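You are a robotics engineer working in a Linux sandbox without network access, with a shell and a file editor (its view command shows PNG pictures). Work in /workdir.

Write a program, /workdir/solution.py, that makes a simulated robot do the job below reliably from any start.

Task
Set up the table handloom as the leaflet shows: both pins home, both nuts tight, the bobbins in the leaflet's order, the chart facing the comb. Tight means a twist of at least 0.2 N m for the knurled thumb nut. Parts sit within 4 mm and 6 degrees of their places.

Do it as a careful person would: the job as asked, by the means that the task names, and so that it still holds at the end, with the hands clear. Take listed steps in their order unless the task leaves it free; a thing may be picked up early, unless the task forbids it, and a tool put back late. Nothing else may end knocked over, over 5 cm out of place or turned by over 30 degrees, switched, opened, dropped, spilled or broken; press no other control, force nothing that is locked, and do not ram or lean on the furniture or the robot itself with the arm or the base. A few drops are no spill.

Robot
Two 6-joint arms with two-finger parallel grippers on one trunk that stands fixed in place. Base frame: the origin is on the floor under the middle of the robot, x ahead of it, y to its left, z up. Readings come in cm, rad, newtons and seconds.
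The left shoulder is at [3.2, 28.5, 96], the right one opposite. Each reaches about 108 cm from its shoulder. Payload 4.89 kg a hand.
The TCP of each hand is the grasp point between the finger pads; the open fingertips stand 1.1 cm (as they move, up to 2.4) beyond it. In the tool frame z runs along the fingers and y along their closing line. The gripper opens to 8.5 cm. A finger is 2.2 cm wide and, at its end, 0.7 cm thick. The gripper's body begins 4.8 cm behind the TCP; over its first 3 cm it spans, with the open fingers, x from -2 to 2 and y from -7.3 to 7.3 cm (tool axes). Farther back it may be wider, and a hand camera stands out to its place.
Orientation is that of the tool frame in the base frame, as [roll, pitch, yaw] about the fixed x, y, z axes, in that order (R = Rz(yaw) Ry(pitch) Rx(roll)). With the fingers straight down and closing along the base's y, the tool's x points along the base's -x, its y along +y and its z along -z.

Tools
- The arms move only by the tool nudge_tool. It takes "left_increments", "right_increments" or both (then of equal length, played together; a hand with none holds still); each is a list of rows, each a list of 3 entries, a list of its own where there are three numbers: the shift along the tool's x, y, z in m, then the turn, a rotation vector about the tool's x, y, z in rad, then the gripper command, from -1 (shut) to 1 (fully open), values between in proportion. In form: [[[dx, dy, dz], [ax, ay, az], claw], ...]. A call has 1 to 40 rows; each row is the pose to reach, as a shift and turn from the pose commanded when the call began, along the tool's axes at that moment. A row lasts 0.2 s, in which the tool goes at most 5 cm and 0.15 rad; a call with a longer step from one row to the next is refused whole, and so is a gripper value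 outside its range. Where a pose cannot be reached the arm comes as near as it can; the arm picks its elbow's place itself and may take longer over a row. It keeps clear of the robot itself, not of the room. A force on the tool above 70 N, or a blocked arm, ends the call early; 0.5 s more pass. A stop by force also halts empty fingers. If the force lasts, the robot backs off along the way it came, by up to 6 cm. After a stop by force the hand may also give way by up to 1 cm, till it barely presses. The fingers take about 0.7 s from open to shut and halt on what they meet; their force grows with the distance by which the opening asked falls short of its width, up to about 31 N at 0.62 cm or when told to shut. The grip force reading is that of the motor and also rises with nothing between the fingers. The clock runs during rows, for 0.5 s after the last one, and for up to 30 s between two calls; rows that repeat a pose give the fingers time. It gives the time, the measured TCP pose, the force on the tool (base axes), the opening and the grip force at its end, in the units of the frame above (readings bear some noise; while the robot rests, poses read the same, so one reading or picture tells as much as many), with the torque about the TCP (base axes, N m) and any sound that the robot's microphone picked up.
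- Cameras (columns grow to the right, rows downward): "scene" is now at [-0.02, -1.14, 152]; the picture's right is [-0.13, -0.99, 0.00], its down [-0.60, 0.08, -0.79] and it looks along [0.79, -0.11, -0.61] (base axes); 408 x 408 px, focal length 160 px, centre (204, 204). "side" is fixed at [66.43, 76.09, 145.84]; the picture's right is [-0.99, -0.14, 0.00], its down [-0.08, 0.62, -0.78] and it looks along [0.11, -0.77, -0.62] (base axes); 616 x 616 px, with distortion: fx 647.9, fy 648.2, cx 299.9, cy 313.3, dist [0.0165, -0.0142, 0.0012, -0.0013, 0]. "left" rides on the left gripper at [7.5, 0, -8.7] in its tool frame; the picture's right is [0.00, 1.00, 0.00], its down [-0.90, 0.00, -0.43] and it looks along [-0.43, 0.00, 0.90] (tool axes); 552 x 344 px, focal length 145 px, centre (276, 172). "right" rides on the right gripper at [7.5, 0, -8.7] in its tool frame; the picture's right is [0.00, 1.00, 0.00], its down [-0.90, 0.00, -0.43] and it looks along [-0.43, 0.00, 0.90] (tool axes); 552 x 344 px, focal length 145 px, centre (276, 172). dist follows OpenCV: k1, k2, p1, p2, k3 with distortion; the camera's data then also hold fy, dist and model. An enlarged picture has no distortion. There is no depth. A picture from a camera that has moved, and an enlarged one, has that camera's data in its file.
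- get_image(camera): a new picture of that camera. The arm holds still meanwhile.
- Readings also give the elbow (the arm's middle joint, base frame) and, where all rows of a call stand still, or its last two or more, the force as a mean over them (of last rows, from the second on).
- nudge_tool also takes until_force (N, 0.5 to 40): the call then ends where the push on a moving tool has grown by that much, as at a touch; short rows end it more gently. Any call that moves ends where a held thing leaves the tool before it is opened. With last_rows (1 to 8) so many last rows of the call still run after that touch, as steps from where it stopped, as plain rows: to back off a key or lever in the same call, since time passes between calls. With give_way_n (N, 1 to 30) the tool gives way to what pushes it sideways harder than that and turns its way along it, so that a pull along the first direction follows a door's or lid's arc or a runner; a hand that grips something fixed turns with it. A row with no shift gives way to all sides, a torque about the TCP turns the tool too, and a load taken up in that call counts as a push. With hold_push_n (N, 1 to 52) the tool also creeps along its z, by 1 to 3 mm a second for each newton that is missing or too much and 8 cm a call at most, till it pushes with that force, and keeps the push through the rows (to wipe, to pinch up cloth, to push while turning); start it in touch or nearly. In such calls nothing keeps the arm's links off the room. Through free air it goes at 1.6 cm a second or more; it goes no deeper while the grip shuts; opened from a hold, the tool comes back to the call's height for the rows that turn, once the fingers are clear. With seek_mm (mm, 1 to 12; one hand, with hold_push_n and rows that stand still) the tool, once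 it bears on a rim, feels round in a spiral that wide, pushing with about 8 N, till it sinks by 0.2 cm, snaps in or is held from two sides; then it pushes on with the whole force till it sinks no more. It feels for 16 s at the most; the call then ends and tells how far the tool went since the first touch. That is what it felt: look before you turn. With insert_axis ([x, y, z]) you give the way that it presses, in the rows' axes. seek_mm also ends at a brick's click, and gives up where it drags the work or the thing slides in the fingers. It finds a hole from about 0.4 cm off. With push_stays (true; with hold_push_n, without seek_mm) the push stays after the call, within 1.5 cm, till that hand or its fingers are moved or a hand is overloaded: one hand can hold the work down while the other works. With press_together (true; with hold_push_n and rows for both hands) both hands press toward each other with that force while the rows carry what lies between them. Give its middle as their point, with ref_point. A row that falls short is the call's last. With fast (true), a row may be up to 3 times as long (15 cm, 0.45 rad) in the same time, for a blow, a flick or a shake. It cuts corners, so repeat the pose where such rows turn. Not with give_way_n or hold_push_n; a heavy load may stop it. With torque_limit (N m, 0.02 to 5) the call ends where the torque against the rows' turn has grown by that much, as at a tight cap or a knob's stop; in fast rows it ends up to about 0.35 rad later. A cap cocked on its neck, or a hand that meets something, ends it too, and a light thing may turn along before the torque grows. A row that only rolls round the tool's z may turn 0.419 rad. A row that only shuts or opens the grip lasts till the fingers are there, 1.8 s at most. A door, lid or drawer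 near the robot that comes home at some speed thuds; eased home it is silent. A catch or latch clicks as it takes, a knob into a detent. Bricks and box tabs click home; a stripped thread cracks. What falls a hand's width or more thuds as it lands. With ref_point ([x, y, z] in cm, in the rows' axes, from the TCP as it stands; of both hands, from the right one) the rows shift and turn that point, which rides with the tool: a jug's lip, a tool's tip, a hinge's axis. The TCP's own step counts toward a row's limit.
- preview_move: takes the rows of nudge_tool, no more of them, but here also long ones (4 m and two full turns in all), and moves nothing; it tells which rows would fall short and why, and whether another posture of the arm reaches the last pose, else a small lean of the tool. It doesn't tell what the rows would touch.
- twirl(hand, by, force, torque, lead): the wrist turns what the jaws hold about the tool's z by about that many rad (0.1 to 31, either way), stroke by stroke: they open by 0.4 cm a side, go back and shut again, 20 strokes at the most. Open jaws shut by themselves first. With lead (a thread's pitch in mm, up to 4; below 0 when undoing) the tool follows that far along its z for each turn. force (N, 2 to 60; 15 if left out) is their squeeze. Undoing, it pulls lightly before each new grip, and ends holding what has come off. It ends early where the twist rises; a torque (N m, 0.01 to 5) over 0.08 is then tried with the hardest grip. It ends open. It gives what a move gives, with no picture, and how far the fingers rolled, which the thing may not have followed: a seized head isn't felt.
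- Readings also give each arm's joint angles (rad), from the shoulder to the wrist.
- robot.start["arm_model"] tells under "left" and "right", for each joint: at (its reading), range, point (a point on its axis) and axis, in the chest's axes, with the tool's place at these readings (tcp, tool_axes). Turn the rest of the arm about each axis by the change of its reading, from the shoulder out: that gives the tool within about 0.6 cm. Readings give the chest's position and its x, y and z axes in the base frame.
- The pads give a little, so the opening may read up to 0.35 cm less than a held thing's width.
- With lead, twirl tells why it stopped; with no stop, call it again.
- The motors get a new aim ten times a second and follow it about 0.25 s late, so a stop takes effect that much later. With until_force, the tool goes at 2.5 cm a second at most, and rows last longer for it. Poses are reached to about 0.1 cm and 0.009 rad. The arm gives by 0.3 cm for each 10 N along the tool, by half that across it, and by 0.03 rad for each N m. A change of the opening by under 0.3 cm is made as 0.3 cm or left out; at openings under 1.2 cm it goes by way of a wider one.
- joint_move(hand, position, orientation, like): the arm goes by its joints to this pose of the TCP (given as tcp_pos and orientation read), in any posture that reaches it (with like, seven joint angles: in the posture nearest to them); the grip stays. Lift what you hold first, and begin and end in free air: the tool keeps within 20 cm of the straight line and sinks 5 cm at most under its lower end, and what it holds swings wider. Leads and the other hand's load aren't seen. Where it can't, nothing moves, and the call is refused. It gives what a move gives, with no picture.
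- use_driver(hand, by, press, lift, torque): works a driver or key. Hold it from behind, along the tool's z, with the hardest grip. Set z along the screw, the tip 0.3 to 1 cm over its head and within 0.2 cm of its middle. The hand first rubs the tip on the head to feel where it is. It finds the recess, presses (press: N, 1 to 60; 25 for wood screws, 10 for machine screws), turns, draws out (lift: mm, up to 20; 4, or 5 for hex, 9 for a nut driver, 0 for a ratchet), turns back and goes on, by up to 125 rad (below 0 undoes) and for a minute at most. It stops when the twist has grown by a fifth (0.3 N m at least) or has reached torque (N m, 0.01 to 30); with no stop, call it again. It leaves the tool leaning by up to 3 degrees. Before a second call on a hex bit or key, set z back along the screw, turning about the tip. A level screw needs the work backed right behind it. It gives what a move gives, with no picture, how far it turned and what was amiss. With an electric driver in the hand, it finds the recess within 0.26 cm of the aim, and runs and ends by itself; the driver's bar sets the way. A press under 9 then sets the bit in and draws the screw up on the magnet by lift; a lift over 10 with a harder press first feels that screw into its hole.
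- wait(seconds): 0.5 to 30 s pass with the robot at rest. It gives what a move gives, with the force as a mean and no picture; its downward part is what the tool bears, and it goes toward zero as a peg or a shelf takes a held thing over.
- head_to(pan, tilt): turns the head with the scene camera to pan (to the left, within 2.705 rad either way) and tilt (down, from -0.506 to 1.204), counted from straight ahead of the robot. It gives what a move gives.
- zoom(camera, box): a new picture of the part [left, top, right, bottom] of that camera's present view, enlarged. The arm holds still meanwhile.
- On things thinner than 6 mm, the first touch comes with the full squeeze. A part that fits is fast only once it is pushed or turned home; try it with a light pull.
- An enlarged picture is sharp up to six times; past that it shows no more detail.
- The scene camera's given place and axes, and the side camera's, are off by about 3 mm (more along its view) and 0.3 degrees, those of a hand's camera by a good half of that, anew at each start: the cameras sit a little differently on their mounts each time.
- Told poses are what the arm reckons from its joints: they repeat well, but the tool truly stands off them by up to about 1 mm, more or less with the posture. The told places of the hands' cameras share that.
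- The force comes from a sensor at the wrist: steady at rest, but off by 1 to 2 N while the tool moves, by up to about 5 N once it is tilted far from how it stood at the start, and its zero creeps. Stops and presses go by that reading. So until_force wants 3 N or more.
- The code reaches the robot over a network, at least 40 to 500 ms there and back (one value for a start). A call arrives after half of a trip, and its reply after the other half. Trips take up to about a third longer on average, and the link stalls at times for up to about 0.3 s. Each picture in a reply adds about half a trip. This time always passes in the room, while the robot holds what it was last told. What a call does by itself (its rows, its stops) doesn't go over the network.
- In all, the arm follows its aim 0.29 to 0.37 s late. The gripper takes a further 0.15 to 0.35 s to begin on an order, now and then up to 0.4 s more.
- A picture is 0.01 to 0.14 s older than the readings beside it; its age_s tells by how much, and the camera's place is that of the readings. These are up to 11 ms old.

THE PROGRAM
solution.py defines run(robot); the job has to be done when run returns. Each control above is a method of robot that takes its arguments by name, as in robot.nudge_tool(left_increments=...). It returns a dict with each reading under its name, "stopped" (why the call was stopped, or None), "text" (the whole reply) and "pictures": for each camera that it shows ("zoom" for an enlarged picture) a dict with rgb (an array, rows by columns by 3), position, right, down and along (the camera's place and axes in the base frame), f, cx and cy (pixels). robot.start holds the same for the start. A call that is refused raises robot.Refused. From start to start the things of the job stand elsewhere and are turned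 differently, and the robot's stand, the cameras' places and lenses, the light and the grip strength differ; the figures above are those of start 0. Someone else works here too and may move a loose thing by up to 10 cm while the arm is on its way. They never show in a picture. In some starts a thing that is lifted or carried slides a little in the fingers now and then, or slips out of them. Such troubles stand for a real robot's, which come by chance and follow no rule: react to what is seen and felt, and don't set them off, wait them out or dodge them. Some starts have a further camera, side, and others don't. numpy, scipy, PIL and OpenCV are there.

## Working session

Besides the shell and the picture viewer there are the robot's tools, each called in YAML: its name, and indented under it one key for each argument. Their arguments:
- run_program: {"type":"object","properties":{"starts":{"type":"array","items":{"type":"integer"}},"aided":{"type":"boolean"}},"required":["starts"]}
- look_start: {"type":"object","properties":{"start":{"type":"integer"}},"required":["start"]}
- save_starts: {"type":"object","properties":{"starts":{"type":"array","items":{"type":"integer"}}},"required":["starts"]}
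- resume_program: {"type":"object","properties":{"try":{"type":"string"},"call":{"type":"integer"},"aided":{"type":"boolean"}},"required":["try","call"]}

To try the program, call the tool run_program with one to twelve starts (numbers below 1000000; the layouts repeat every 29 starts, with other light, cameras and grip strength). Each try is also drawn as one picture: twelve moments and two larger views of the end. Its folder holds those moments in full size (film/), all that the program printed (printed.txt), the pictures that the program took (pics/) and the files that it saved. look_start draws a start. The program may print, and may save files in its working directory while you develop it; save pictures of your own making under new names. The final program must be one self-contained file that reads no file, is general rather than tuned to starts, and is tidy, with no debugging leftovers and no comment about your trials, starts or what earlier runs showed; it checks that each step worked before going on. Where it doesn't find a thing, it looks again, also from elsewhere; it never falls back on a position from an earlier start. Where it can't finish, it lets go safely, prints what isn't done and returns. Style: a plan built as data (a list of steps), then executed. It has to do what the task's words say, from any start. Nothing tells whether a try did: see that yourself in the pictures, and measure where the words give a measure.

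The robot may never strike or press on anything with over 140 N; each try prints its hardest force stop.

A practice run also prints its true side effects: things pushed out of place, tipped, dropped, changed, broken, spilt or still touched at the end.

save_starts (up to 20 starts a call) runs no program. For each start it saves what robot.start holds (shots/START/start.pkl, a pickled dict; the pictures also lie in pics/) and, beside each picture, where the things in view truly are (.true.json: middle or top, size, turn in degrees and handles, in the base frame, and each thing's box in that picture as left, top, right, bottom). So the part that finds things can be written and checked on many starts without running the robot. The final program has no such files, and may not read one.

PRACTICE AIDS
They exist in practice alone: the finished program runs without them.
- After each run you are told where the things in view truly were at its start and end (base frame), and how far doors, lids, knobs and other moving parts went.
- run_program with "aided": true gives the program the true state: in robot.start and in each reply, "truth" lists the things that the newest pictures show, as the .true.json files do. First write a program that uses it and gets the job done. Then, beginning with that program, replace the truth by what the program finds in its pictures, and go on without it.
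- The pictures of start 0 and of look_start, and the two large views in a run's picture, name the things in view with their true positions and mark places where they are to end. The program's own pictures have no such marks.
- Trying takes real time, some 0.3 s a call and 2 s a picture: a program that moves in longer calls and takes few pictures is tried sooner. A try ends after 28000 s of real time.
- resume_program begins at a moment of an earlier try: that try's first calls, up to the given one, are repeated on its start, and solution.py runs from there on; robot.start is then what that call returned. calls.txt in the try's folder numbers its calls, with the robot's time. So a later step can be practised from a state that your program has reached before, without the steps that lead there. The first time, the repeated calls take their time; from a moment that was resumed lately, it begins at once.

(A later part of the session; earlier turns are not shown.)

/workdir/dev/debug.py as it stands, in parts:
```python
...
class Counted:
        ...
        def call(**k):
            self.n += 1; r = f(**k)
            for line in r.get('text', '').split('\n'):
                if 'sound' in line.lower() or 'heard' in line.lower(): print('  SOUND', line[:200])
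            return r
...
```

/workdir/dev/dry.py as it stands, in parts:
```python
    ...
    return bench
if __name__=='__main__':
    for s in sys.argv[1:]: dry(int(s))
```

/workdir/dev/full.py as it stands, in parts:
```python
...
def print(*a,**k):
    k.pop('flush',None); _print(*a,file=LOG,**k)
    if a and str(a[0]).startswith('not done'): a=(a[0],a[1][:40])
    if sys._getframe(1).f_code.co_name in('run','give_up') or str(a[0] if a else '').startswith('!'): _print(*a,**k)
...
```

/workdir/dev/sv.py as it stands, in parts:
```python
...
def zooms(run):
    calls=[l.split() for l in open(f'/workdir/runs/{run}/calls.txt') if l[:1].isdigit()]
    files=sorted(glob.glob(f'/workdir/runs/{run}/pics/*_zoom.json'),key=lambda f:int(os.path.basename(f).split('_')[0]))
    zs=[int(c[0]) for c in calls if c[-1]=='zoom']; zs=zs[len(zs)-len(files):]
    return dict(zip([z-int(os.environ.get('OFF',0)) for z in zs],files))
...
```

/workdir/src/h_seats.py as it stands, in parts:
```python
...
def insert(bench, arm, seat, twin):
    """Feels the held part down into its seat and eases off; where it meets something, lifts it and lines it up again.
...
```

run_program:
  starts: [501,502,503,504,505,506,507,508,509,510,511]

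```text
start 501: the program ran to its end; ended at 1643 s after 600 calls; force stops 0; side effects: none; picture: runs/046_start501/film.png
truly, at the start (base frame, cm): loom base middle [79.0, 7.8, 76.6], turned -85.0 degrees; locking pin middle [65.2, 44.5, 75.4], turned 0.0 degrees; loom upright middle [87.7, 33.3, 85.7], turned -90.0 degrees; locking pin middle [65.1, 31.0, 75.4], turned 0.0 degrees; loom upright middle [87.7, 46.3, 85.7], turned -90.0 degrees; warp beam middle [74.7, -20.6, 76.7], turned -8.0 degrees; warp beam middle [74.0, -25.6, 76.7], turned -8.0 degrees; head rail middle [80.0, -13.3, 77.4], turned -5.0 degrees; heddle rod middle [68.2, -41.9, 75.5], turned -145.0 degrees; red wool bobbin middle [71.5, 35.7, 76.4], turned -90.0 degrees; blue wool bobbin middle [71.4, 31.3, 76.4], turned -90.0 degrees; yellow wool bobbin middle [71.5, 44.5, 76.4], turned -90.0 degrees; cream wool bobbin middle [71.6, 48.9, 76.4], turned -90.0 degrees; green wool bobbin middle [71.4, 26.9, 76.4], turned -90.0 degrees; black wool bobbin middle [71.5, 40.1, 76.4], turned -90.0 degrees; carpet chart middle [79.2, 43.9, 79.6], turned -90.0 degrees
truly, at the end (base frame, cm): loom base middle [79.2, 7.9, 76.6], turned -86.0 degrees; locking pin middle [79.0, -2.6, 77.3], turned -86.0 degrees; loom upright middle [78.5, 18.3, 86.9], turned -86.0 degrees; locking pin middle [77.5, 18.3, 77.3], turned -85.0 degrees; loom upright middle [80.0, -2.5, 86.9], turned -86.0 degrees; warp beam middle [77.1, 7.7, 82.5], turned -86.0 degrees; warp beam middle [77.2, 7.8, 92.9], turned -86.0 degrees; head rail middle [79.2, 7.9, 97.6], turned 94.0 degrees; heddle rod middle [81.3, 8.1, 87.9], turned 94.0 degrees; red wool bobbin middle [78.7, 15.4, 98.8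], turned -176.0 degrees; blue wool bobbin middle [79.1, 9.4, 98.8], turned 35.0 degrees; yellow wool bobbin middle [79.3, 6.4, 98.8], turned 35.0 degrees; cream wool bobbin middle [78.9, 12.3, 98.8], turned -101.0 degrees; green wool bobbin middle [79.6, 3.5, 98.8], turned -108.0 degrees; black wool bobbin middle [79.9, 0.5, 98.8], turned -118.0 degrees; carpet chart middle [85.3, 8.3, 80.8], turned -86.0 degrees
put the right nut in place: the fingers missed the nut
the loom is set up

start 502: the program ran to its end; ended at 1750 s after 623 calls; force stops 0; side effects: none; picture: runs/046_start502/film.png
truly, at the start (base frame, cm): loom base middle [83.3, -8.3, 76.6], turned -85.0 degrees; locking pin middle [71.5, 29.6, 75.4], turned -1.0 degrees; loom upright middle [93.8, 18.3, 85.7], turned -91.0 degrees; locking pin middle [71.3, 16.1, 75.4], turned -1.0 degrees; loom upright middle [94.0, 31.3, 85.7], turned -91.0 degrees; warp beam middle [87.2, -35.1, 76.7], turned -1.0 degrees; warp beam middle [87.1, -40.1, 76.7], turned -1.0 degrees; head rail middle [87.3, -29.1, 77.4], turned -1.0 degrees; heddle rod middle [92.1, -54.1, 75.5], turned -20.0 degrees; red wool bobbin middle [77.7, 20.8, 76.4], turned -91.0 degrees; blue wool bobbin middle [77.6, 16.4, 76.4], turned -91.0 degrees; yellow wool bobbin middle [77.8, 29.6, 76.4], turned -91.0 degrees; cream wool bobbin middle [77.8, 34.0, 76.4], turned -91.0 degrees; green wool bobbin middle [77.5, 12.0, 76.4], turned -91.0 degrees; black wool bobbin middle [77.7, 25.2, 76.4], turned -91.0 degrees; carpet chart middle [85.5, 28.9, 79.6], turned -91.0 degrees
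truly, at the end (base frame, cm): loom base middle [82.5, -7.4, 76.6], turned -82.0 degrees; locking pin middle [80.2, 2.8, 77.3], turned -82.0 degrees; loom upright middle [81.1, 3.0, 86.9], turned -83.0 degrees; locking pin middle [83.0, -17.9, 77.3], turned -83.0 degrees; loom upright middle [84.0, -17.8, 86.9], turned -83.0 degrees; warp beam middle [80.5, -7.7, 82.5], turned -82.0 degrees; warp beam middle [80.5, -7.6, 92.9], turned -82.0 degrees; head rail middle [82.6, -7.4, 97.6], turned -82.0 degrees; heddle rod middle [84.5, -7.1, 87.9], turned -82.0 degrees; red wool bobbin middle [81.5, 0.0, 98.8], turned -157.0 degrees; blue wool bobbin middle [82.4, -5.9, 98.8], turned 158.0 degrees; yellow wool bobbin middle [82.8, -8.8, 98.8], turned -178.0 degrees; cream wool bobbin middle [82.0, -2.9, 98.8], turned -133.0 degrees; green wool bobbin middle [83.2, -11.8, 98.8], turned -164.0 degrees; black wool bobbin middle [83.7, -14.9, 98.8], turned -74.0 degrees; carpet chart middle [88.2, -6.6, 80.8], turned -82.0 degrees
put the left pin in place: the fingers met something on the way to the pin
the loom is set up

start 503: the program ran to its end; ended at 1496 s after 600 calls; force stops 0; side effects: none; picture: runs/046_start503/film.png
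truly, at the start (base frame, cm): loom base middle [78.0, -11.0, 76.6], turned -92.0 degrees; locking pin middle [64.0, 24.6, 75.4], turned 1.0 degrees; loom upright middle [86.7, 13.9, 85.7], turned -89.0 degrees; locking pin middle [64.2, 11.1, 75.4], turned 1.0 degrees; loom upright middle [86.4, 26.9, 85.7], turned -89.0 degrees; warp beam middle [72.5, -37.1, 76.7], turned 0.0 degrees; warp beam middle [72.4, -42.1, 76.7], turned 0.0 degrees; head rail middle [72.5, -31.1, 77.4], turned 0.0 degrees; heddle rod middle [72.4, -50.6, 76.1], turned 0.0 degrees; red wool bobbin middle [70.4, 16.0, 76.4], turned -89.0 degrees; blue wool bobbin middle [70.5, 11.6, 76.4], turned -89.0 degrees; yellow wool bobbin middle [70.3, 24.8, 76.4], turned -89.0 degrees; cream wool bobbin middle [70.2, 29.2, 76.4], turned -89.0 degrees; green wool bobbin middle [70.6, 7.2, 76.4], turned -89.0 degrees; black wool bobbin middle [70.3, 20.4, 76.4], turned -89.0 degrees; carpet chart middle [78.0, 24.3, 79.6], turned -89.0 degrees
truly, at the end (base frame, cm): loom base middle [78.2, -11.0, 76.6], turned -92.0 degrees; locking pin middle [77.7, -0.5, 77.3], turned -92.0 degrees; loom upright middle [78.6, -0.6, 86.9], turned -93.0 degrees; locking pin middle [76.8, -21.5, 77.3], turned -93.0 degrees; loom upright middle [77.8, -21.5, 86.9], turned -93.0 degrees; warp beam middle [76.1, -11.0, 82.5], turned 88.0 degrees; warp beam middle [76.2, -11.0, 92.9], turned 88.0 degrees; head rail middle [78.2, -11.1, 97.6], turned 88.0 degrees; heddle rod middle [76.1, -11.0, 87.9], turned 88.0 degrees; red wool bobbin middle [78.4, -3.6, 98.8], turned -169.0 degrees; blue wool bobbin middle [78.2, -9.7, 98.8], turned 171.0 degrees; yellow wool bobbin middle [78.0, -12.6, 98.8], turned 148.0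 degrees; cream wool bobbin middle [78.4, -6.6, 98.8], turned -129.0 degrees; green wool bobbin middle [78.0, -15.5, 98.8], turned -176.0 degrees; black wool bobbin middle [77.9, -18.7, 98.8], turned -8.0 degrees; carpet chart middle [83.9, -11.2, 80.8], turned -92.0 degrees
put the left pin in place: the fingers missed the pin
the loom is set up

start 504: the program ran to its end; ended at 1447 s after 572 calls; force stops 0; side effects: none; picture: runs/046_start504/film.png
truly, at the start (base frame, cm): loom base middle [76.1, -1.3, 76.6], turned -99.0 degrees; locking pin middle [63.0, 35.0, 75.4], turned 0.0 degrees; loom upright middle [85.5, 24.0, 85.7], turned -90.0 degrees; locking pin middle [63.0, 21.5, 75.4], turned 0.0 degrees; loom upright middle [85.5, 37.0, 85.7], turned -90.0 degrees; warp beam middle [72.7, -28.5, 76.7], turned 3.0 degrees; warp beam middle [77.9, -51.6, 75.1], turned -9.0 degrees; head rail middle [73.2, -21.0, 77.4], turned 172.0 degrees; heddle rod middle [73.4, -42.0, 76.1], turned 3.0 degrees; red wool bobbin middle [69.3, 26.3, 76.4], turned -90.0 degrees; blue wool bobbin middle [69.3, 21.9, 76.4], turned -90.0 degrees; yellow wool bobbin middle [69.3, 35.1, 76.4], turned -90.0 degrees; cream wool bobbin middle [69.3, 39.5, 76.4], turned -90.0 degrees; green wool bobbin middle [69.3, 17.5, 76.4], turned -90.0 degrees; black wool bobbin middle [69.3, 30.7, 76.4], turned -90.0 degrees; carpet chart middle [77.0, 34.5, 79.6], turned -90.0 degrees
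truly, at the end (base frame, cm): loom base middle [76.2, -1.2, 76.6], turned -99.0 degrees; locking pin middle [73.6, -11.4, 77.3], turned -100.0 degrees; loom upright middle [77.9, 9.1, 86.9], turned -100.0 degrees; locking pin middle [77.0, 9.2, 77.3], turned -99.0 degrees; loom upright middle [74.6, -11.6, 86.9], turned -100.0 degrees; warp beam middle [74.2, -0.9, 82.5], turned 81.0 degrees; warp beam middle [74.2, -0.9, 92.9], turned 81.0 degrees; head rail middle [76.3, -1.2, 97.6], turned 81.0 degrees; heddle rod middle [78.3, -1.5, 87.9], turned 81.0 degrees; red wool bobbin middle [77.5, 6.2, 98.8], turned -7.0 degrees; blue wool bobbin middle [76.5, 0.2, 98.8], turned -69.0 degrees; yellow wool bobbin middle [76.1, -2.7, 98.8], turned 167.0 degrees; cream wool bobbin middle [77.0, 3.2, 98.8], turned 66.0 degrees; green wool bobbin middle [75.7, -5.6, 98.8], turned -106.0 degrees; black wool bobbin middle [75.1, -8.7, 98.8], turned -78.0 degrees; carpet chart middle [81.8, -2.2, 80.8], turned -99.0 degrees
put the bobbin 4 in place: the bobbin is not where it was
the loom is set up

start 505: the program ran to its end; ended at 1500 s after 600 calls; force stops 0; side effects: none; picture: runs/046_start505/film.png
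truly, at the start (base frame, cm): loom base middle [80.3, -6.6, 76.6], turned -90.0 degrees; locking pin middle [68.0, 30.0, 75.4], turned 0.0 degrees; loom upright middle [90.5, 19.0, 85.7], turned -90.0 degrees; locking pin middle [68.0, 16.5, 75.4], turned 0.0 degrees; loom upright middle [90.5, 32.0, 85.7], turned -90.0 degrees; warp beam middle [79.3, -34.0, 76.7], turned -1.0 degrees; warp beam middle [79.2, -39.0, 76.7], turned -1.0 degrees; head rail middle [79.4, -28.0, 77.4], turned -1.0 degrees; heddle rod middle [80.5, -56.3, 74.9], turned -2.0 degrees; red wool bobbin middle [74.3, 21.3, 76.4], turned -90.0 degrees; blue wool bobbin middle [74.3, 16.9, 76.4], turned -90.0 degrees; yellow wool bobbin middle [74.3, 30.1, 76.4], turned -90.0 degrees; cream wool bobbin middle [74.3, 34.5, 76.4], turned -90.0 degrees; green wool bobbin middle [74.3, 12.5, 76.4], turned -90.0 degrees; black wool bobbin middle [74.3, 25.7, 76.4], turned -90.0 degrees; carpet chart middle [82.0, 29.5, 79.6], turned -90.0 degrees
truly, at the end (base frame, cm): loom base middle [80.4, -6.6, 76.6], turned -91.0 degrees; locking pin middle [79.3, -17.0, 77.3], turned -91.0 degrees; loom upright middle [80.6, 3.9, 86.9], turned -92.0 degrees; locking pin middle [79.6, 4.0, 77.3], turned -91.0 degrees; loom upright middle [80.3, -17.0, 86.9], turned -92.0 degrees; warp beam middle [78.3, -6.6, 82.5], turned 89.0 degrees; warp beam middle [78.3, -6.6, 92.9], turned 89.0 degrees; head rail middle [80.4, -6.6, 97.6], turned -91.0 degrees; heddle rod middle [82.4, -6.7, 87.9], turned 89.0 degrees; red wool bobbin middle [80.4, 0.9, 98.8], turned -166.0 degrees; blue wool bobbin middle [80.4, -5.1, 98.8], turned 149.0 degrees; yellow wool bobbin middle [80.4, -8.1, 98.8], turned 148.0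 degrees; cream wool bobbin middle [80.5, -2.1, 98.8], turned -143.0 degrees; green wool bobbin middle [80.3, -11.1, 98.8], turned 172.0 degrees; black wool bobbin middle [80.3, -14.1, 98.8], turned -68.0 degrees; carpet chart middle [86.1, -6.6, 80.8], turned -91.0 degrees
put the back rod in place: the rod is not where it was
put the head rail in place: the head rail slipped out of the fingers
the loom is set up

start 506: the program ran to its end; ended at 1465 s after 622 calls; force stops 0; side effects: none; picture: runs/046_start506/film.png
truly, at the start (base frame, cm): loom base middle [72.0, -7.0, 76.6], turned -80.0 degrees; locking pin middle [63.0, 30.0, 75.4], turned 0.0 degrees; loom upright middle [85.5, 19.0, 85.7], turned -90.0 degrees; locking pin middle [63.0, 16.5, 75.4], turned 0.0 degrees; loom upright middle [85.5, 32.0, 85.7], turned -90.0 degrees; warp beam middle [75.6, -55.8, 75.1], turned -9.0 degrees; warp beam middle [74.5, -39.0, 76.7], turned 0.0 degrees; head rail middle [74.5, -28.0, 77.4], turned 0.0 degrees; heddle rod middle [74.5, -47.5, 76.1], turned 0.0 degrees; red wool bobbin middle [69.3, 21.3, 76.4], turned -90.0 degrees; blue wool bobbin middle [69.3, 16.9, 76.4], turned -90.0 degrees; yellow wool bobbin middle [69.3, 30.1, 76.4], turned -90.0 degrees; cream wool bobbin middle [69.3, 34.5, 76.4], turned -90.0 degrees; green wool bobbin middle [69.3, 12.5, 76.4], turned -90.0 degrees; black wool bobbin middle [69.3, 25.7, 76.4], turned -90.0 degrees; carpet chart middle [77.0, 29.5, 79.6], turned -90.0 degrees
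truly, at the end (base frame, cm): loom base middle [72.2, -7.0, 76.6], turned -80.0 degrees; locking pin middle [73.1, -17.5, 77.3], turned -80.0 degrees; loom upright middle [70.3, 3.4, 86.9], turned -80.0 degrees; locking pin middle [69.4, 3.1, 77.3], turned -80.0 degrees; loom upright middle [74.0, -17.3, 86.9], turned -81.0 degrees; warp beam middle [70.2, -7.3, 92.9], turned -80.0 degrees; warp beam middle [70.1, -7.4, 82.5], turned -79.0 degrees; head rail middle [72.2, -7.0, 97.6], turned -79.0 degrees; heddle rod middle [74.2, -6.6, 87.9], turned -79.0 degrees; red wool bobbin middle [70.8, 0.4, 98.8], turned -155.0 degrees; blue wool bobbin middle [71.9, -5.6, 98.8], turned -47.0 degrees; yellow wool bobbin middle [72.5, -8.5, 98.8], turned 125.0 degrees; cream wool bobbin middle [71.4, -2.6, 98.8], turned -155.0 degrees; green wool bobbin middle [73.0, -11.4, 98.8], turned -105.0 degrees; black wool bobbin middle [73.6, -14.4, 98.8], turned -55.0 degrees; carpet chart middle [77.7, -5.9, 80.8], turned -80.0 degrees
put the lower beam in place: the beam slipped out of the fingers
put the back rod in place: the rod is not where it was
the loom is set up

start 507: the program ran to its end; ended at 1576 s after 598 calls; force stops 0; side effects: none; picture: runs/046_start507/film.png
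truly, at the start (base frame, cm): loom base middle [76.8, 2.9, 76.6], turned -90.0 degrees; locking pin middle [66.0, 39.5, 75.4], turned -1.0 degrees; loom upright middle [88.3, 28.1, 85.7], turned -91.0 degrees; locking pin middle [65.8, 26.0, 75.4], turned -1.0 degrees; loom upright middle [88.6, 41.1, 85.7], turned -91.0 degrees; warp beam middle [78.8, -23.8, 76.7], turned 1.0 degrees; warp beam middle [78.9, -28.8, 76.7], turned 1.0 degrees; head rail middle [78.6, -17.8, 77.4], turned 1.0 degrees; heddle rod middle [79.3, -46.9, 74.9], turned 17.0 degrees; red wool bobbin middle [72.2, 30.7, 76.4], turned -91.0 degrees; blue wool bobbin middle [72.1, 26.3, 76.4], turned -91.0 degrees; yellow wool bobbin middle [72.3, 39.5, 76.4], turned -91.0 degrees; cream wool bobbin middle [72.4, 43.9, 76.4], turned -91.0 degrees; green wool bobbin middle [72.0, 21.9, 76.4], turned -91.0 degrees; black wool bobbin middle [72.2, 35.1, 76.4], turned -91.0 degrees; carpet chart middle [80.0, 38.8, 79.6], turned -91.0 degrees
truly, at the end (base frame, cm): loom base middle [77.0, 2.9, 76.6], turned -90.0 degrees; locking pin middle [76.0, -7.6, 77.3], turned -90.0 degrees; loom upright middle [77.0, 13.3, 86.9], turned -91.0 degrees; locking pin middle [76.1, 13.4, 77.3], turned -90.0 degrees; loom upright middle [77.0, -7.6, 86.9], turned -90.0 degrees; warp beam middle [74.9, 2.9, 82.5], turned -90.0 degrees; warp beam middle [74.9, 2.9, 92.9], turned 90.0 degrees; head rail middle [77.1, 2.9, 97.6], turned 90.0 degrees; heddle rod middle [79.1, 2.9, 87.9], turned 90.0 degrees; red wool bobbin middle [77.0, 10.3, 98.8], turned -16.0 degrees; blue wool bobbin middle [77.1, 4.3, 98.8], turned 29.0 degrees; yellow wool bobbin middle [77.1, 1.4, 98.8], turned 28.0 degrees; cream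 wool bobbin middle [77.1, 7.4, 98.8], turned -107.0 degrees; green wool bobbin middle [77.2, -1.7, 98.8], turned -112.0 degrees; black wool bobbin middle [77.1, -4.6, 98.8], turned -121.0 degrees; carpet chart middle [82.7, 2.9, 80.8], turned -90.0 degrees
put the left nut in place: the left nut does not go in
the loom is set up

start 508: the program ran to its end; ended at 2252 s after 933 calls; force stops 0; side effects: none; picture: runs/046_start508/film.png
truly, at the start (base frame, cm): loom base middle [83.0, -3.6, 76.6], turned -93.0 degrees; locking pin middle [64.7, 34.2, 75.4], turned 2.0 degrees; loom upright middle [87.6, 23.9, 85.7], turned -88.0 degrees; locking pin middle [65.2, 20.7, 75.4], turned 2.0 degrees; loom upright middle [87.2, 36.9, 85.7], turned -88.0 degrees; warp beam middle [74.5, -29.0, 76.7], turned 0.0 degrees; warp beam middle [74.5, -34.0, 76.7], turned 0.0 degrees; head rail middle [78.8, -22.2, 77.4], turned 5.0 degrees; heddle rod middle [74.0, -50.2, 74.9], turned -170.0 degrees; red wool bobbin middle [71.3, 25.7, 76.4], turned -88.0 degrees; blue wool bobbin middle [71.5, 21.3, 76.4], turned -88.0 degrees; yellow wool bobbin middle [71.0, 34.5, 76.4], turned -88.0 degrees; cream wool bobbin middle [70.9, 38.9, 76.4], turned -88.0 degrees; green wool bobbin middle [71.6, 16.9, 76.4], turned -88.0 degrees; black wool bobbin middle [71.2, 30.1, 76.4], turned -88.0 degrees; carpet chart middle [78.8, 34.1, 79.6], turned -88.0 degrees
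truly, at the end (base frame, cm): loom base middle [82.2, -2.8, 76.6], turned -92.0 degrees; locking pin middle [80.9, -13.2, 77.3], turned -92.0 degrees; loom upright middle [82.6, 7.7, 86.9], turned -93.0 degrees; locking pin middle [81.6, 7.7, 77.4], turned -91.0 degrees; loom upright middle [81.9, -13.2, 86.9], turned -92.0 degrees; warp beam middle [79.3, -2.3, 80.6], turned 93.0 degrees; warp beam middle [76.4, 1.5, 80.0], turned 110.0 degrees; head rail middle [82.3, -2.7, 97.6], turned 88.0 degrees; heddle rod middle [86.4, -3.1, 82.7], turned -85.0 degrees; red wool bobbin middle [82.5, 4.8, 98.8], turned -165.0 degrees; blue wool bobbin middle [82.3, -1.2, 98.8], turned 150.0 degrees; yellow wool bobbin middle [82.2, -4.1, 98.8], turned 150.0 degrees; cream wool bobbin middle [82.4, 1.8, 98.8], turned -166.0 degrees; green wool bobbin middle [82.1, -7.2, 98.8], turned 150.0 degrees; black wool bobbin middle [82.0, -10.2, 98.8], turned -69.0 degrees; carpet chart middle [88.0, -3.0, 80.8], turned -92.0 degrees
put the right pin in place: the right pin is not in its seat
inspect the loom: the comb no longer sits as it should
put the comb in place: the fingers met something on the way to the comb
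put the comb in place: the fingers met something on the way to the comb
put the comb in place: the fingers met something on the way to the comb
put the comb in place: the fingers met something on the way to the comb
put the comb in place: the fingers met something on the way to the comb
put the comb in place: the fingers met something on the way to the comb
not done: put the comb in place; inspect the loom

start 509: the program ran to its end; ended at 1564 s after 555 calls; force stops 0; side effects: none; picture: runs/046_start509/film.png
truly, at the start (base frame, cm): loom base middle [86.7, -8.9, 76.6], turned -94.0 degrees; locking pin middle [68.0, 30.0, 75.4], turned 0.0 degrees; loom upright middle [90.5, 19.0, 85.7], turned -90.0 degrees; locking pin middle [68.0, 16.5, 75.4], turned 0.0 degrees; loom upright middle [90.5, 32.0, 85.7], turned -90.0 degrees; warp beam middle [78.1, -35.7, 76.7], turned 1.0 degrees; warp beam middle [78.2, -40.7, 76.7], turned 1.0 degrees; head rail middle [78.0, -29.7, 77.4], turned 1.0 degrees; heddle rod middle [78.3, -49.2, 76.1], turned 1.0 degrees; red wool bobbin middle [74.3, 21.3, 76.4], turned -90.0 degrees; blue wool bobbin middle [74.3, 16.9, 76.4], turned -90.0 degrees; yellow wool bobbin middle [74.3, 30.1, 76.4], turned -90.0 degrees; cream wool bobbin middle [74.3, 34.5, 76.4], turned -90.0 degrees; green wool bobbin middle [74.3, 12.5, 76.4], turned -90.0 degrees; black wool bobbin middle [74.3, 25.7, 76.4], turned -90.0 degrees; carpet chart middle [82.0, 29.5, 79.6], turned -90.0 degrees
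truly, at the end (base frame, cm): loom base middle [82.2, -7.0, 76.6], turned -86.0 degrees; locking pin middle [82.0, -17.6, 77.3], turned -86.0 degrees; loom upright middle [81.4, 3.4, 86.9], turned -87.0 degrees; locking pin middle [80.5, 3.3, 77.3], turned -86.0 degrees; loom upright middle [83.0, -17.4, 86.9], turned -86.0 degrees; warp beam middle [80.1, -7.2, 82.5], turned -86.0 degrees; warp beam middle [80.1, -7.2, 92.9], turned -86.0 degrees; head rail middle [82.3, -7.0, 97.6], turned -86.0 degrees; heddle rod middle [80.1, -7.2, 87.9], turned -85.0 degrees; red wool bobbin middle [81.7, 0.5, 98.8], turned -161.0 degrees; blue wool bobbin middle [82.1, -5.4, 98.8], turned 154.0 degrees; yellow wool bobbin middle [82.4, -8.5, 98.8], turned 155.0 degrees; cream wool bobbin middle [82.0, -2.5, 98.8], turned -161.0 degrees; green wool bobbin middle [82.6, -11.4, 98.8], turned -167.0 degrees; black wool bobbin middle [82.9, -14.4, 98.8], turned -61.0 degrees; carpet chart middle [87.9, -6.5, 80.8], turned -85.0 degrees
the loom is set up

start 510: the program ran to its end; ended at 1506 s after 548 calls; force stops 0; side effects: none; picture: runs/046_start510/film.png
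truly, at the start (base frame, cm): loom base middle [77.1, -11.0, 76.6], turned -90.0 degrees; locking pin middle [68.0, 25.0, 75.4], turned 0.0 degrees; loom upright middle [90.5, 14.0, 85.7], turned -90.0 degrees; locking pin middle [68.0, 11.5, 75.4], turned 0.0 degrees; loom upright middle [90.5, 27.0, 85.7], turned -90.0 degrees; warp beam middle [77.5, -38.5, 76.7], turned -2.0 degrees; warp beam middle [77.4, -43.5, 76.7], turned -2.0 degrees; head rail middle [73.5, -29.5, 77.4], turned -2.0 degrees; heddle rod middle [77.1, -60.1, 74.9], turned 175.0 degrees; red wool bobbin middle [74.3, 16.3, 76.4], turned -90.0 degrees; blue wool bobbin middle [74.3, 11.9, 76.4], turned -90.0 degrees; yellow wool bobbin middle [74.3, 25.1, 76.4], turned -90.0 degrees; cream wool bobbin middle [74.3, 29.5, 76.4], turned -90.0 degrees; green wool bobbin middle [74.3, 7.5, 76.4], turned -90.0 degrees; black wool bobbin middle [74.3, 20.7, 76.4], turned -90.0 degrees; carpet chart middle [82.0, 24.5, 79.6], turned -90.0 degrees
truly, at the end (base frame, cm): loom base middle [77.4, -10.8, 76.6], turned -90.0 degrees; locking pin middle [76.3, -21.3, 77.3], turned -91.0 degrees; loom upright middle [77.4, -0.3, 86.9], turned -91.0 degrees; locking pin middle [76.5, -0.3, 77.3], turned -90.0 degrees; loom upright middle [77.4, -21.3, 86.9], turned -91.0 degrees; warp beam middle [75.3, -10.8, 82.5], turned 90.0 degrees; warp beam middle [75.3, -10.8, 92.9], turned 90.0 degrees; head rail middle [77.5, -10.8, 97.6], turned 90.0 degrees; heddle rod middle [79.4, -10.8, 87.9], turned -90.0 degrees; red wool bobbin middle [77.5, -3.3, 98.8], turned 172.0 degrees; blue wool bobbin middle [77.5, -9.3, 98.8], turned 156.0 degrees; yellow wool bobbin middle [77.5, -12.3, 98.8], turned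 149.0 degrees; cream wool bobbin middle [77.5, -6.4, 98.8], turned -166.0 degrees; green wool bobbin middle [77.5, -15.3, 98.8], turned -99.0 degrees; black wool bobbin middle [77.5, -18.3, 98.8], turned -75.0 degrees; carpet chart middle [83.1, -10.9, 80.8], turned -91.0 degrees
the loom is set up

start 511: the program ran to its end; ended at 1384 s after 552 calls; force stops 0; side effects: none; picture: runs/046_start511/film.png
truly, at the start (base frame, cm): loom base middle [79.0, -2.2, 76.6], turned -80.0 degrees; locking pin middle [63.3, 35.5, 75.4], turned -3.0 degrees; loom upright middle [85.3, 23.5, 85.7], turned -93.0 degrees; locking pin middle [62.7, 22.0, 75.4], turned -3.0 degrees; loom upright middle [85.8, 36.5, 85.7], turned -93.0 degrees; warp beam middle [74.5, -29.0, 76.7], turned 0.0 degrees; warp beam middle [74.5, -34.0, 76.7], turned 0.0 degrees; head rail middle [80.5, -22.1, 77.4], turned -5.0 degrees; heddle rod middle [74.5, -42.5, 76.1], turned 0.0 degrees; red wool bobbin middle [69.2, 26.5, 76.4], turned -93.0 degrees; blue wool bobbin middle [69.0, 22.2, 76.4], turned -93.0 degrees; yellow wool bobbin middle [69.6, 35.3, 76.4], turned -93.0 degrees; cream wool bobbin middle [69.8, 39.7, 76.4], turned -93.0 degrees; green wool bobbin middle [68.8, 17.8, 76.4], turned -93.0 degrees; black wool bobbin middle [69.4, 30.9, 76.4], turned -93.0 degrees; carpet chart middle [77.2, 34.4, 79.6], turned -93.0 degrees
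truly, at the end (base frame, cm): loom base middle [79.2, -2.2, 76.6], turned -80.0 degrees; locking pin middle [80.0, -12.7, 77.3], turned -80.0 degrees; loom upright middle [77.3, 8.1, 86.9], turned -81.0 degrees; locking pin middle [76.4, 7.9, 77.3], turned -80.0 degrees; loom upright middle [81.0, -12.6, 86.9], turned -81.0 degrees; warp beam middle [77.1, -2.5, 82.5], turned -80.0 degrees; warp beam middle [77.2, -2.4, 92.9], turned -80.0 degrees; head rail middle [79.2, -2.1, 97.6], turned -80.0 degrees; heddle rod middle [81.2, -1.8, 87.9], turned -80.0 degrees; red wool bobbin middle [77.9, 5.2, 98.8], turned -172.0 degrees; blue wool bobbin middle [79.0, -0.6, 98.8], turned 144.0 degrees; yellow wool bobbin middle [79.5, -3.5, 98.8], turned 158.0 degrees; cream wool bobbin middle [78.4, 2.3, 98.8], turned 143.0 degrees; green wool bobbin middle [80.0, -6.6, 98.8], turned -176.0 degrees; black wool bobbin middle [80.6, -9.5, 98.8], turned 167.0 degrees; carpet chart middle [84.8, -1.2, 80.8], turned -80.0 degrees
the loom is set up
```

```bash
cd /workdir && cat runs/046_start508/printed.txt && ls runs/046_start508/pics | tail -3 && python3 - <<'E'
calls=[l.rstrip('\n') for l in open('/workdir/runs/046_start508/calls.txt')]
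print(calls[:3],len(calls))
# condensed timeline
import itertools
rows=[l.split() for l in calls if l[:1].isdigit()]
out=[]
for k,g in itertools.groupby(rows,key=lambda r:r[3]):
    g=list(g)
    if k=='zoom' and len(g)>=8 or k=='twirl' and 0: out.append(f'{g[0][0]}-{g[-1][0]}@{g[0][1]}')
print(out)
print([ (r[0],r[1]) for r in rows if r[3]=='twirl'][-1])
E
ls runs/046_start508/pics | wc -l; ls runs/046_start508/pics | sed 's/^[0-9]*_//' | sort | uniq -c
```

```text
put the right pin in place: the right pin is not in its seat
inspect the loom: the comb no longer sits as it should
put the comb in place: the fingers met something on the way to the comb
put the comb in place: the fingers met something on the way to the comb
put the comb in place: the fingers met something on the way to the comb
put the comb in place: the fingers met something on the way to the comb
put the comb in place: the fingers met something on the way to the comb
put the comb in place: the fingers met something on the way to the comb
not done: put the comb in place; inspect the loom
993_zoom.png
994_zoom.json
994_zoom.png
['1 0.1 s zoom', '2 2.8 s nudge_tool', '3 2.9 s zoom'] 933
['6-23@6.3', '148-161@228.6', '588-601@1446.6', '615-628@1474.7', '631-640@1511.1', '643-656@1548.3', '670-683@1607.1', '686-695@1643.3', '698-711@1680.4', '725-738@1738.7', '741-750@1775.0', '753-766@1812.3', '780-793@1872.3', '796-805@1908.7', '808-821@1946.1', '835-848@2007.2', '851-860@2043.5', '863-876@2080.7', '890-903@2141.5', '906-915@2177.8', '918-931@2214.9']
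('453', '1215.7')
1030
      1 left.json
      1 left.png
      1 right.json
      1 right.png
      1 scene.json
      1 scene.png
      1 side.json
      1 side.png
    511 zoom.json
    511 zoom.png
```

```bash
cd /workdir && sed -n '578,632p' runs/046_start508/calls.txt | tr '\n' ';' ; cat > dev/pic.py <<'E'
# pic.py RUN out call... : the zoom pictures of these calls side by side
import sys,glob,os,json,cv2,numpy as np
def zooms(run):
    calls=[l.split() for l in open(f'/workdir/runs/{run}/calls.txt') if l[:1].isdigit()]
    files=sorted(glob.glob(f'/workdir/runs/{run}/pics/*_zoom.png'),key=lambda f:int(os.path.basename(f).split('_')[0]))
    zs=[int(c[0]) for c in calls if c[-1]=='zoom']; zs=zs[len(zs)-len(files):]
    return dict(zip(zs,files))
def sheet(files,labels,cols=3,h=400,w=640):
    ims=[]
    for f,l in zip(files,labels):
        i=cv2.imread(f); s=min(h/i.shape[0],w/i.shape[1]); i=cv2.resize(i,None,fx=s,fy=s,interpolation=cv2.INTER_AREA)
        i=np.pad(i,((0,h-i.shape[0]),(0,w-i.shape[1]),(0,0))); cv2.putText(i,str(l),(4,16),0,.55,(0,255,255),2); ims.append(i)
    ims+=[ims[0]*0]*(-len(ims)%cols)
    return np.vstack([np.hstack(ims[k:k+cols]) for k in range(0,len(ims),cols)])
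if __name__=='__main__':
    Z=zooms(sys.argv[1]); cs=[int(c) for c in sys.argv[3:] if int(c) in Z]
    cv2.imwrite(sys.argv[2],sheet([Z[c] for c in cs],cs),[cv2.IMWRITE_JPEG_QUALITY,88])
E
python3 dev/pic.py 046_start508 v/a.jpg 583 584 585 586 587
```

```text
578 1434.8 s nudge_tool;579 1435.0 s zoom;580 1435.1 s zoom;581 1435.2 s zoom;582 1440.3 s nudge_tool;583 1440.4 s zoom;584 1440.5 s zoom;585 1440.7 s zoom;586 1444.0 s nudge_tool;587 1446.5 s nudge_tool;588 1446.6 s zoom;589 1446.7 s zoom;590 1447.1 s zoom;591 1447.3 s zoom;592 1447.5 s zoom;593 1447.6 s zoom;594 1447.8 s zoom;595 1448.0 s zoom;596 1448.1 s zoom;597 1448.2 s zoom;598 1448.4 s zoom;599 1448.6 s zoom;600 1448.8 s zoom;601 1448.9 s zoom;602 1452.0 s nudge_tool;603 1454.5 s nudge_tool;604 1454.6 s zoom;605 1454.7 s zoom;606 1454.9 s zoom;607 1460.4 s nudge_tool;608 1462.3 s nudge_tool;609 1462.4 s zoom;610 1463.7 s nudge_tool;611 1465.8 s nudge_tool;612 1467.8 s nudge_tool;613 1472.2 s nudge_tool;614 1474.6 s nudge_tool;615 1474.7 s zoom;616 1474.9 s zoom;617 1475.0 s zoom;618 1475.2 s zoom;619 1475.3 s zoom;620 1475.5 s zoom;621 1475.7 s zoom;622 1475.8 s zoom;623 1476.0 s zoom;624 1476.1 s zoom;625 1476.3 s zoom;626 1476.5 s zoom;627 1476.7 s zoom;628 1476.9 s zoom;629 1509.0 s nudge_tool;630 1511.0 s nudge_tool;631 1511.1 s zoom;632 1511.3 s zoom;
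```

View /workdir/v/a.jpg

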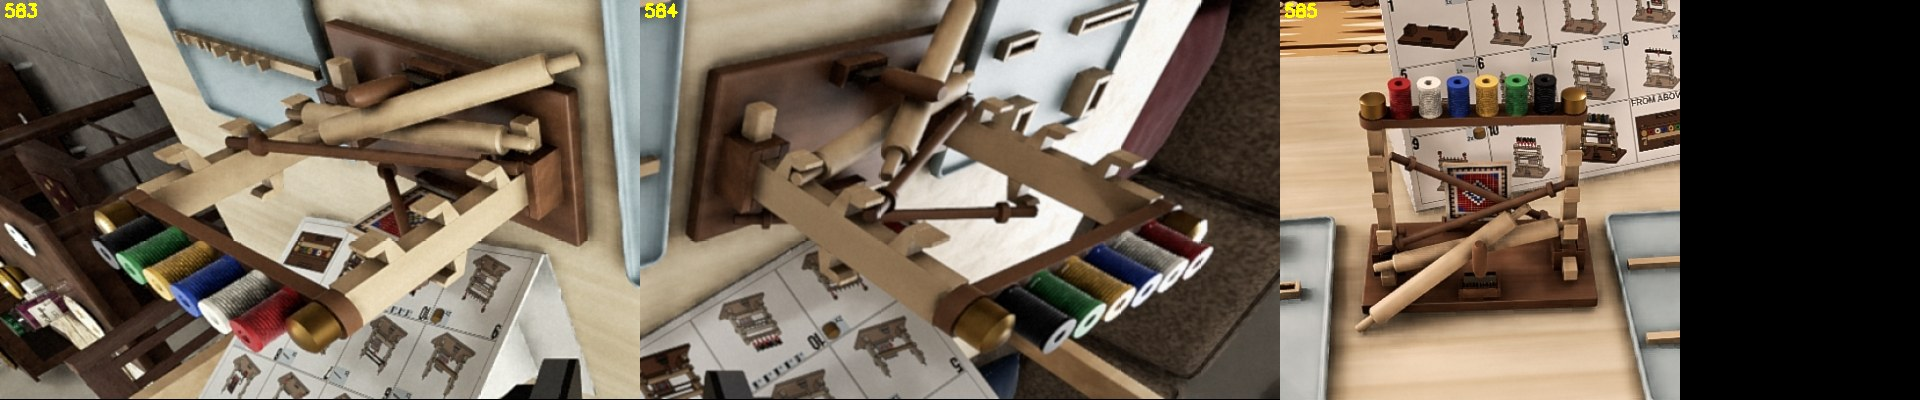

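```bash
cd /workdir && python3 - <<'E'
import sys; sys.path.insert(0,'dev')
from pic import *
run='046_start508'; Z=zooms(run)
T={int(l.split()[0]):l.split()[1] for l in open(f'runs/{run}/calls.txt') if l[:1].isdigit()}
head=[c for c,f in Z.items() if json.load(open(f[:-3]+'json'))['position'][2]>140 and 165<c<583]
print([(c,T[c]) for c in head])
E
```

```text
[(176, '250.3'), (179, '254.7'), (186, '264.4'), (198, '283.3'), (201, '292.8'), (208, '302.8'), (221, '334.0'), (228, '344.1'), (240, '373.3'), (247, '382.7'), (258, '409.6'), (265, '418.8'), (276, '444.1'), (283, '453.4'), (294, '471.1'), (297, '478.6'), (304, '488.0'), (316, '513.1'), (322, '524.6'), (327, '530.6'), (396, '892.8'), (402, '904.4'), (407, '910.5'), (465, '1240.1'), (469, '1246.9'), (473, '1249.2'), (479, '1258.6'), (490, '1279.0'), (493, '1285.4'), (499, '1294.7'), (510, '1315.7'), (513, '1323.2'), (519, '1332.3'), (530, '1354.1'), (534, '1361.5'), (540, '1370.4'), (551, '1388.7'), (554, '1394.2'), (560, '1403.3'), (571, '1420.8'), (574, '1426.0'), (580, '1435.1')]
```

```bash
cd /workdir && python3 - <<'E'
import sys; sys.path.insert(0,'dev')
from pic import *
run='046_start508'; Z=zooms(run)
cs=[228,247,265,283,304,322,327,402,407,469,479,499]
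cv2.imwrite('v/a.jpg',sheet([Z[c] for c in cs],cs,cols=4,h=408,w=408),[cv2.IMWRITE_JPEG_QUALITY,88])
E
```

```text
(no output)
```

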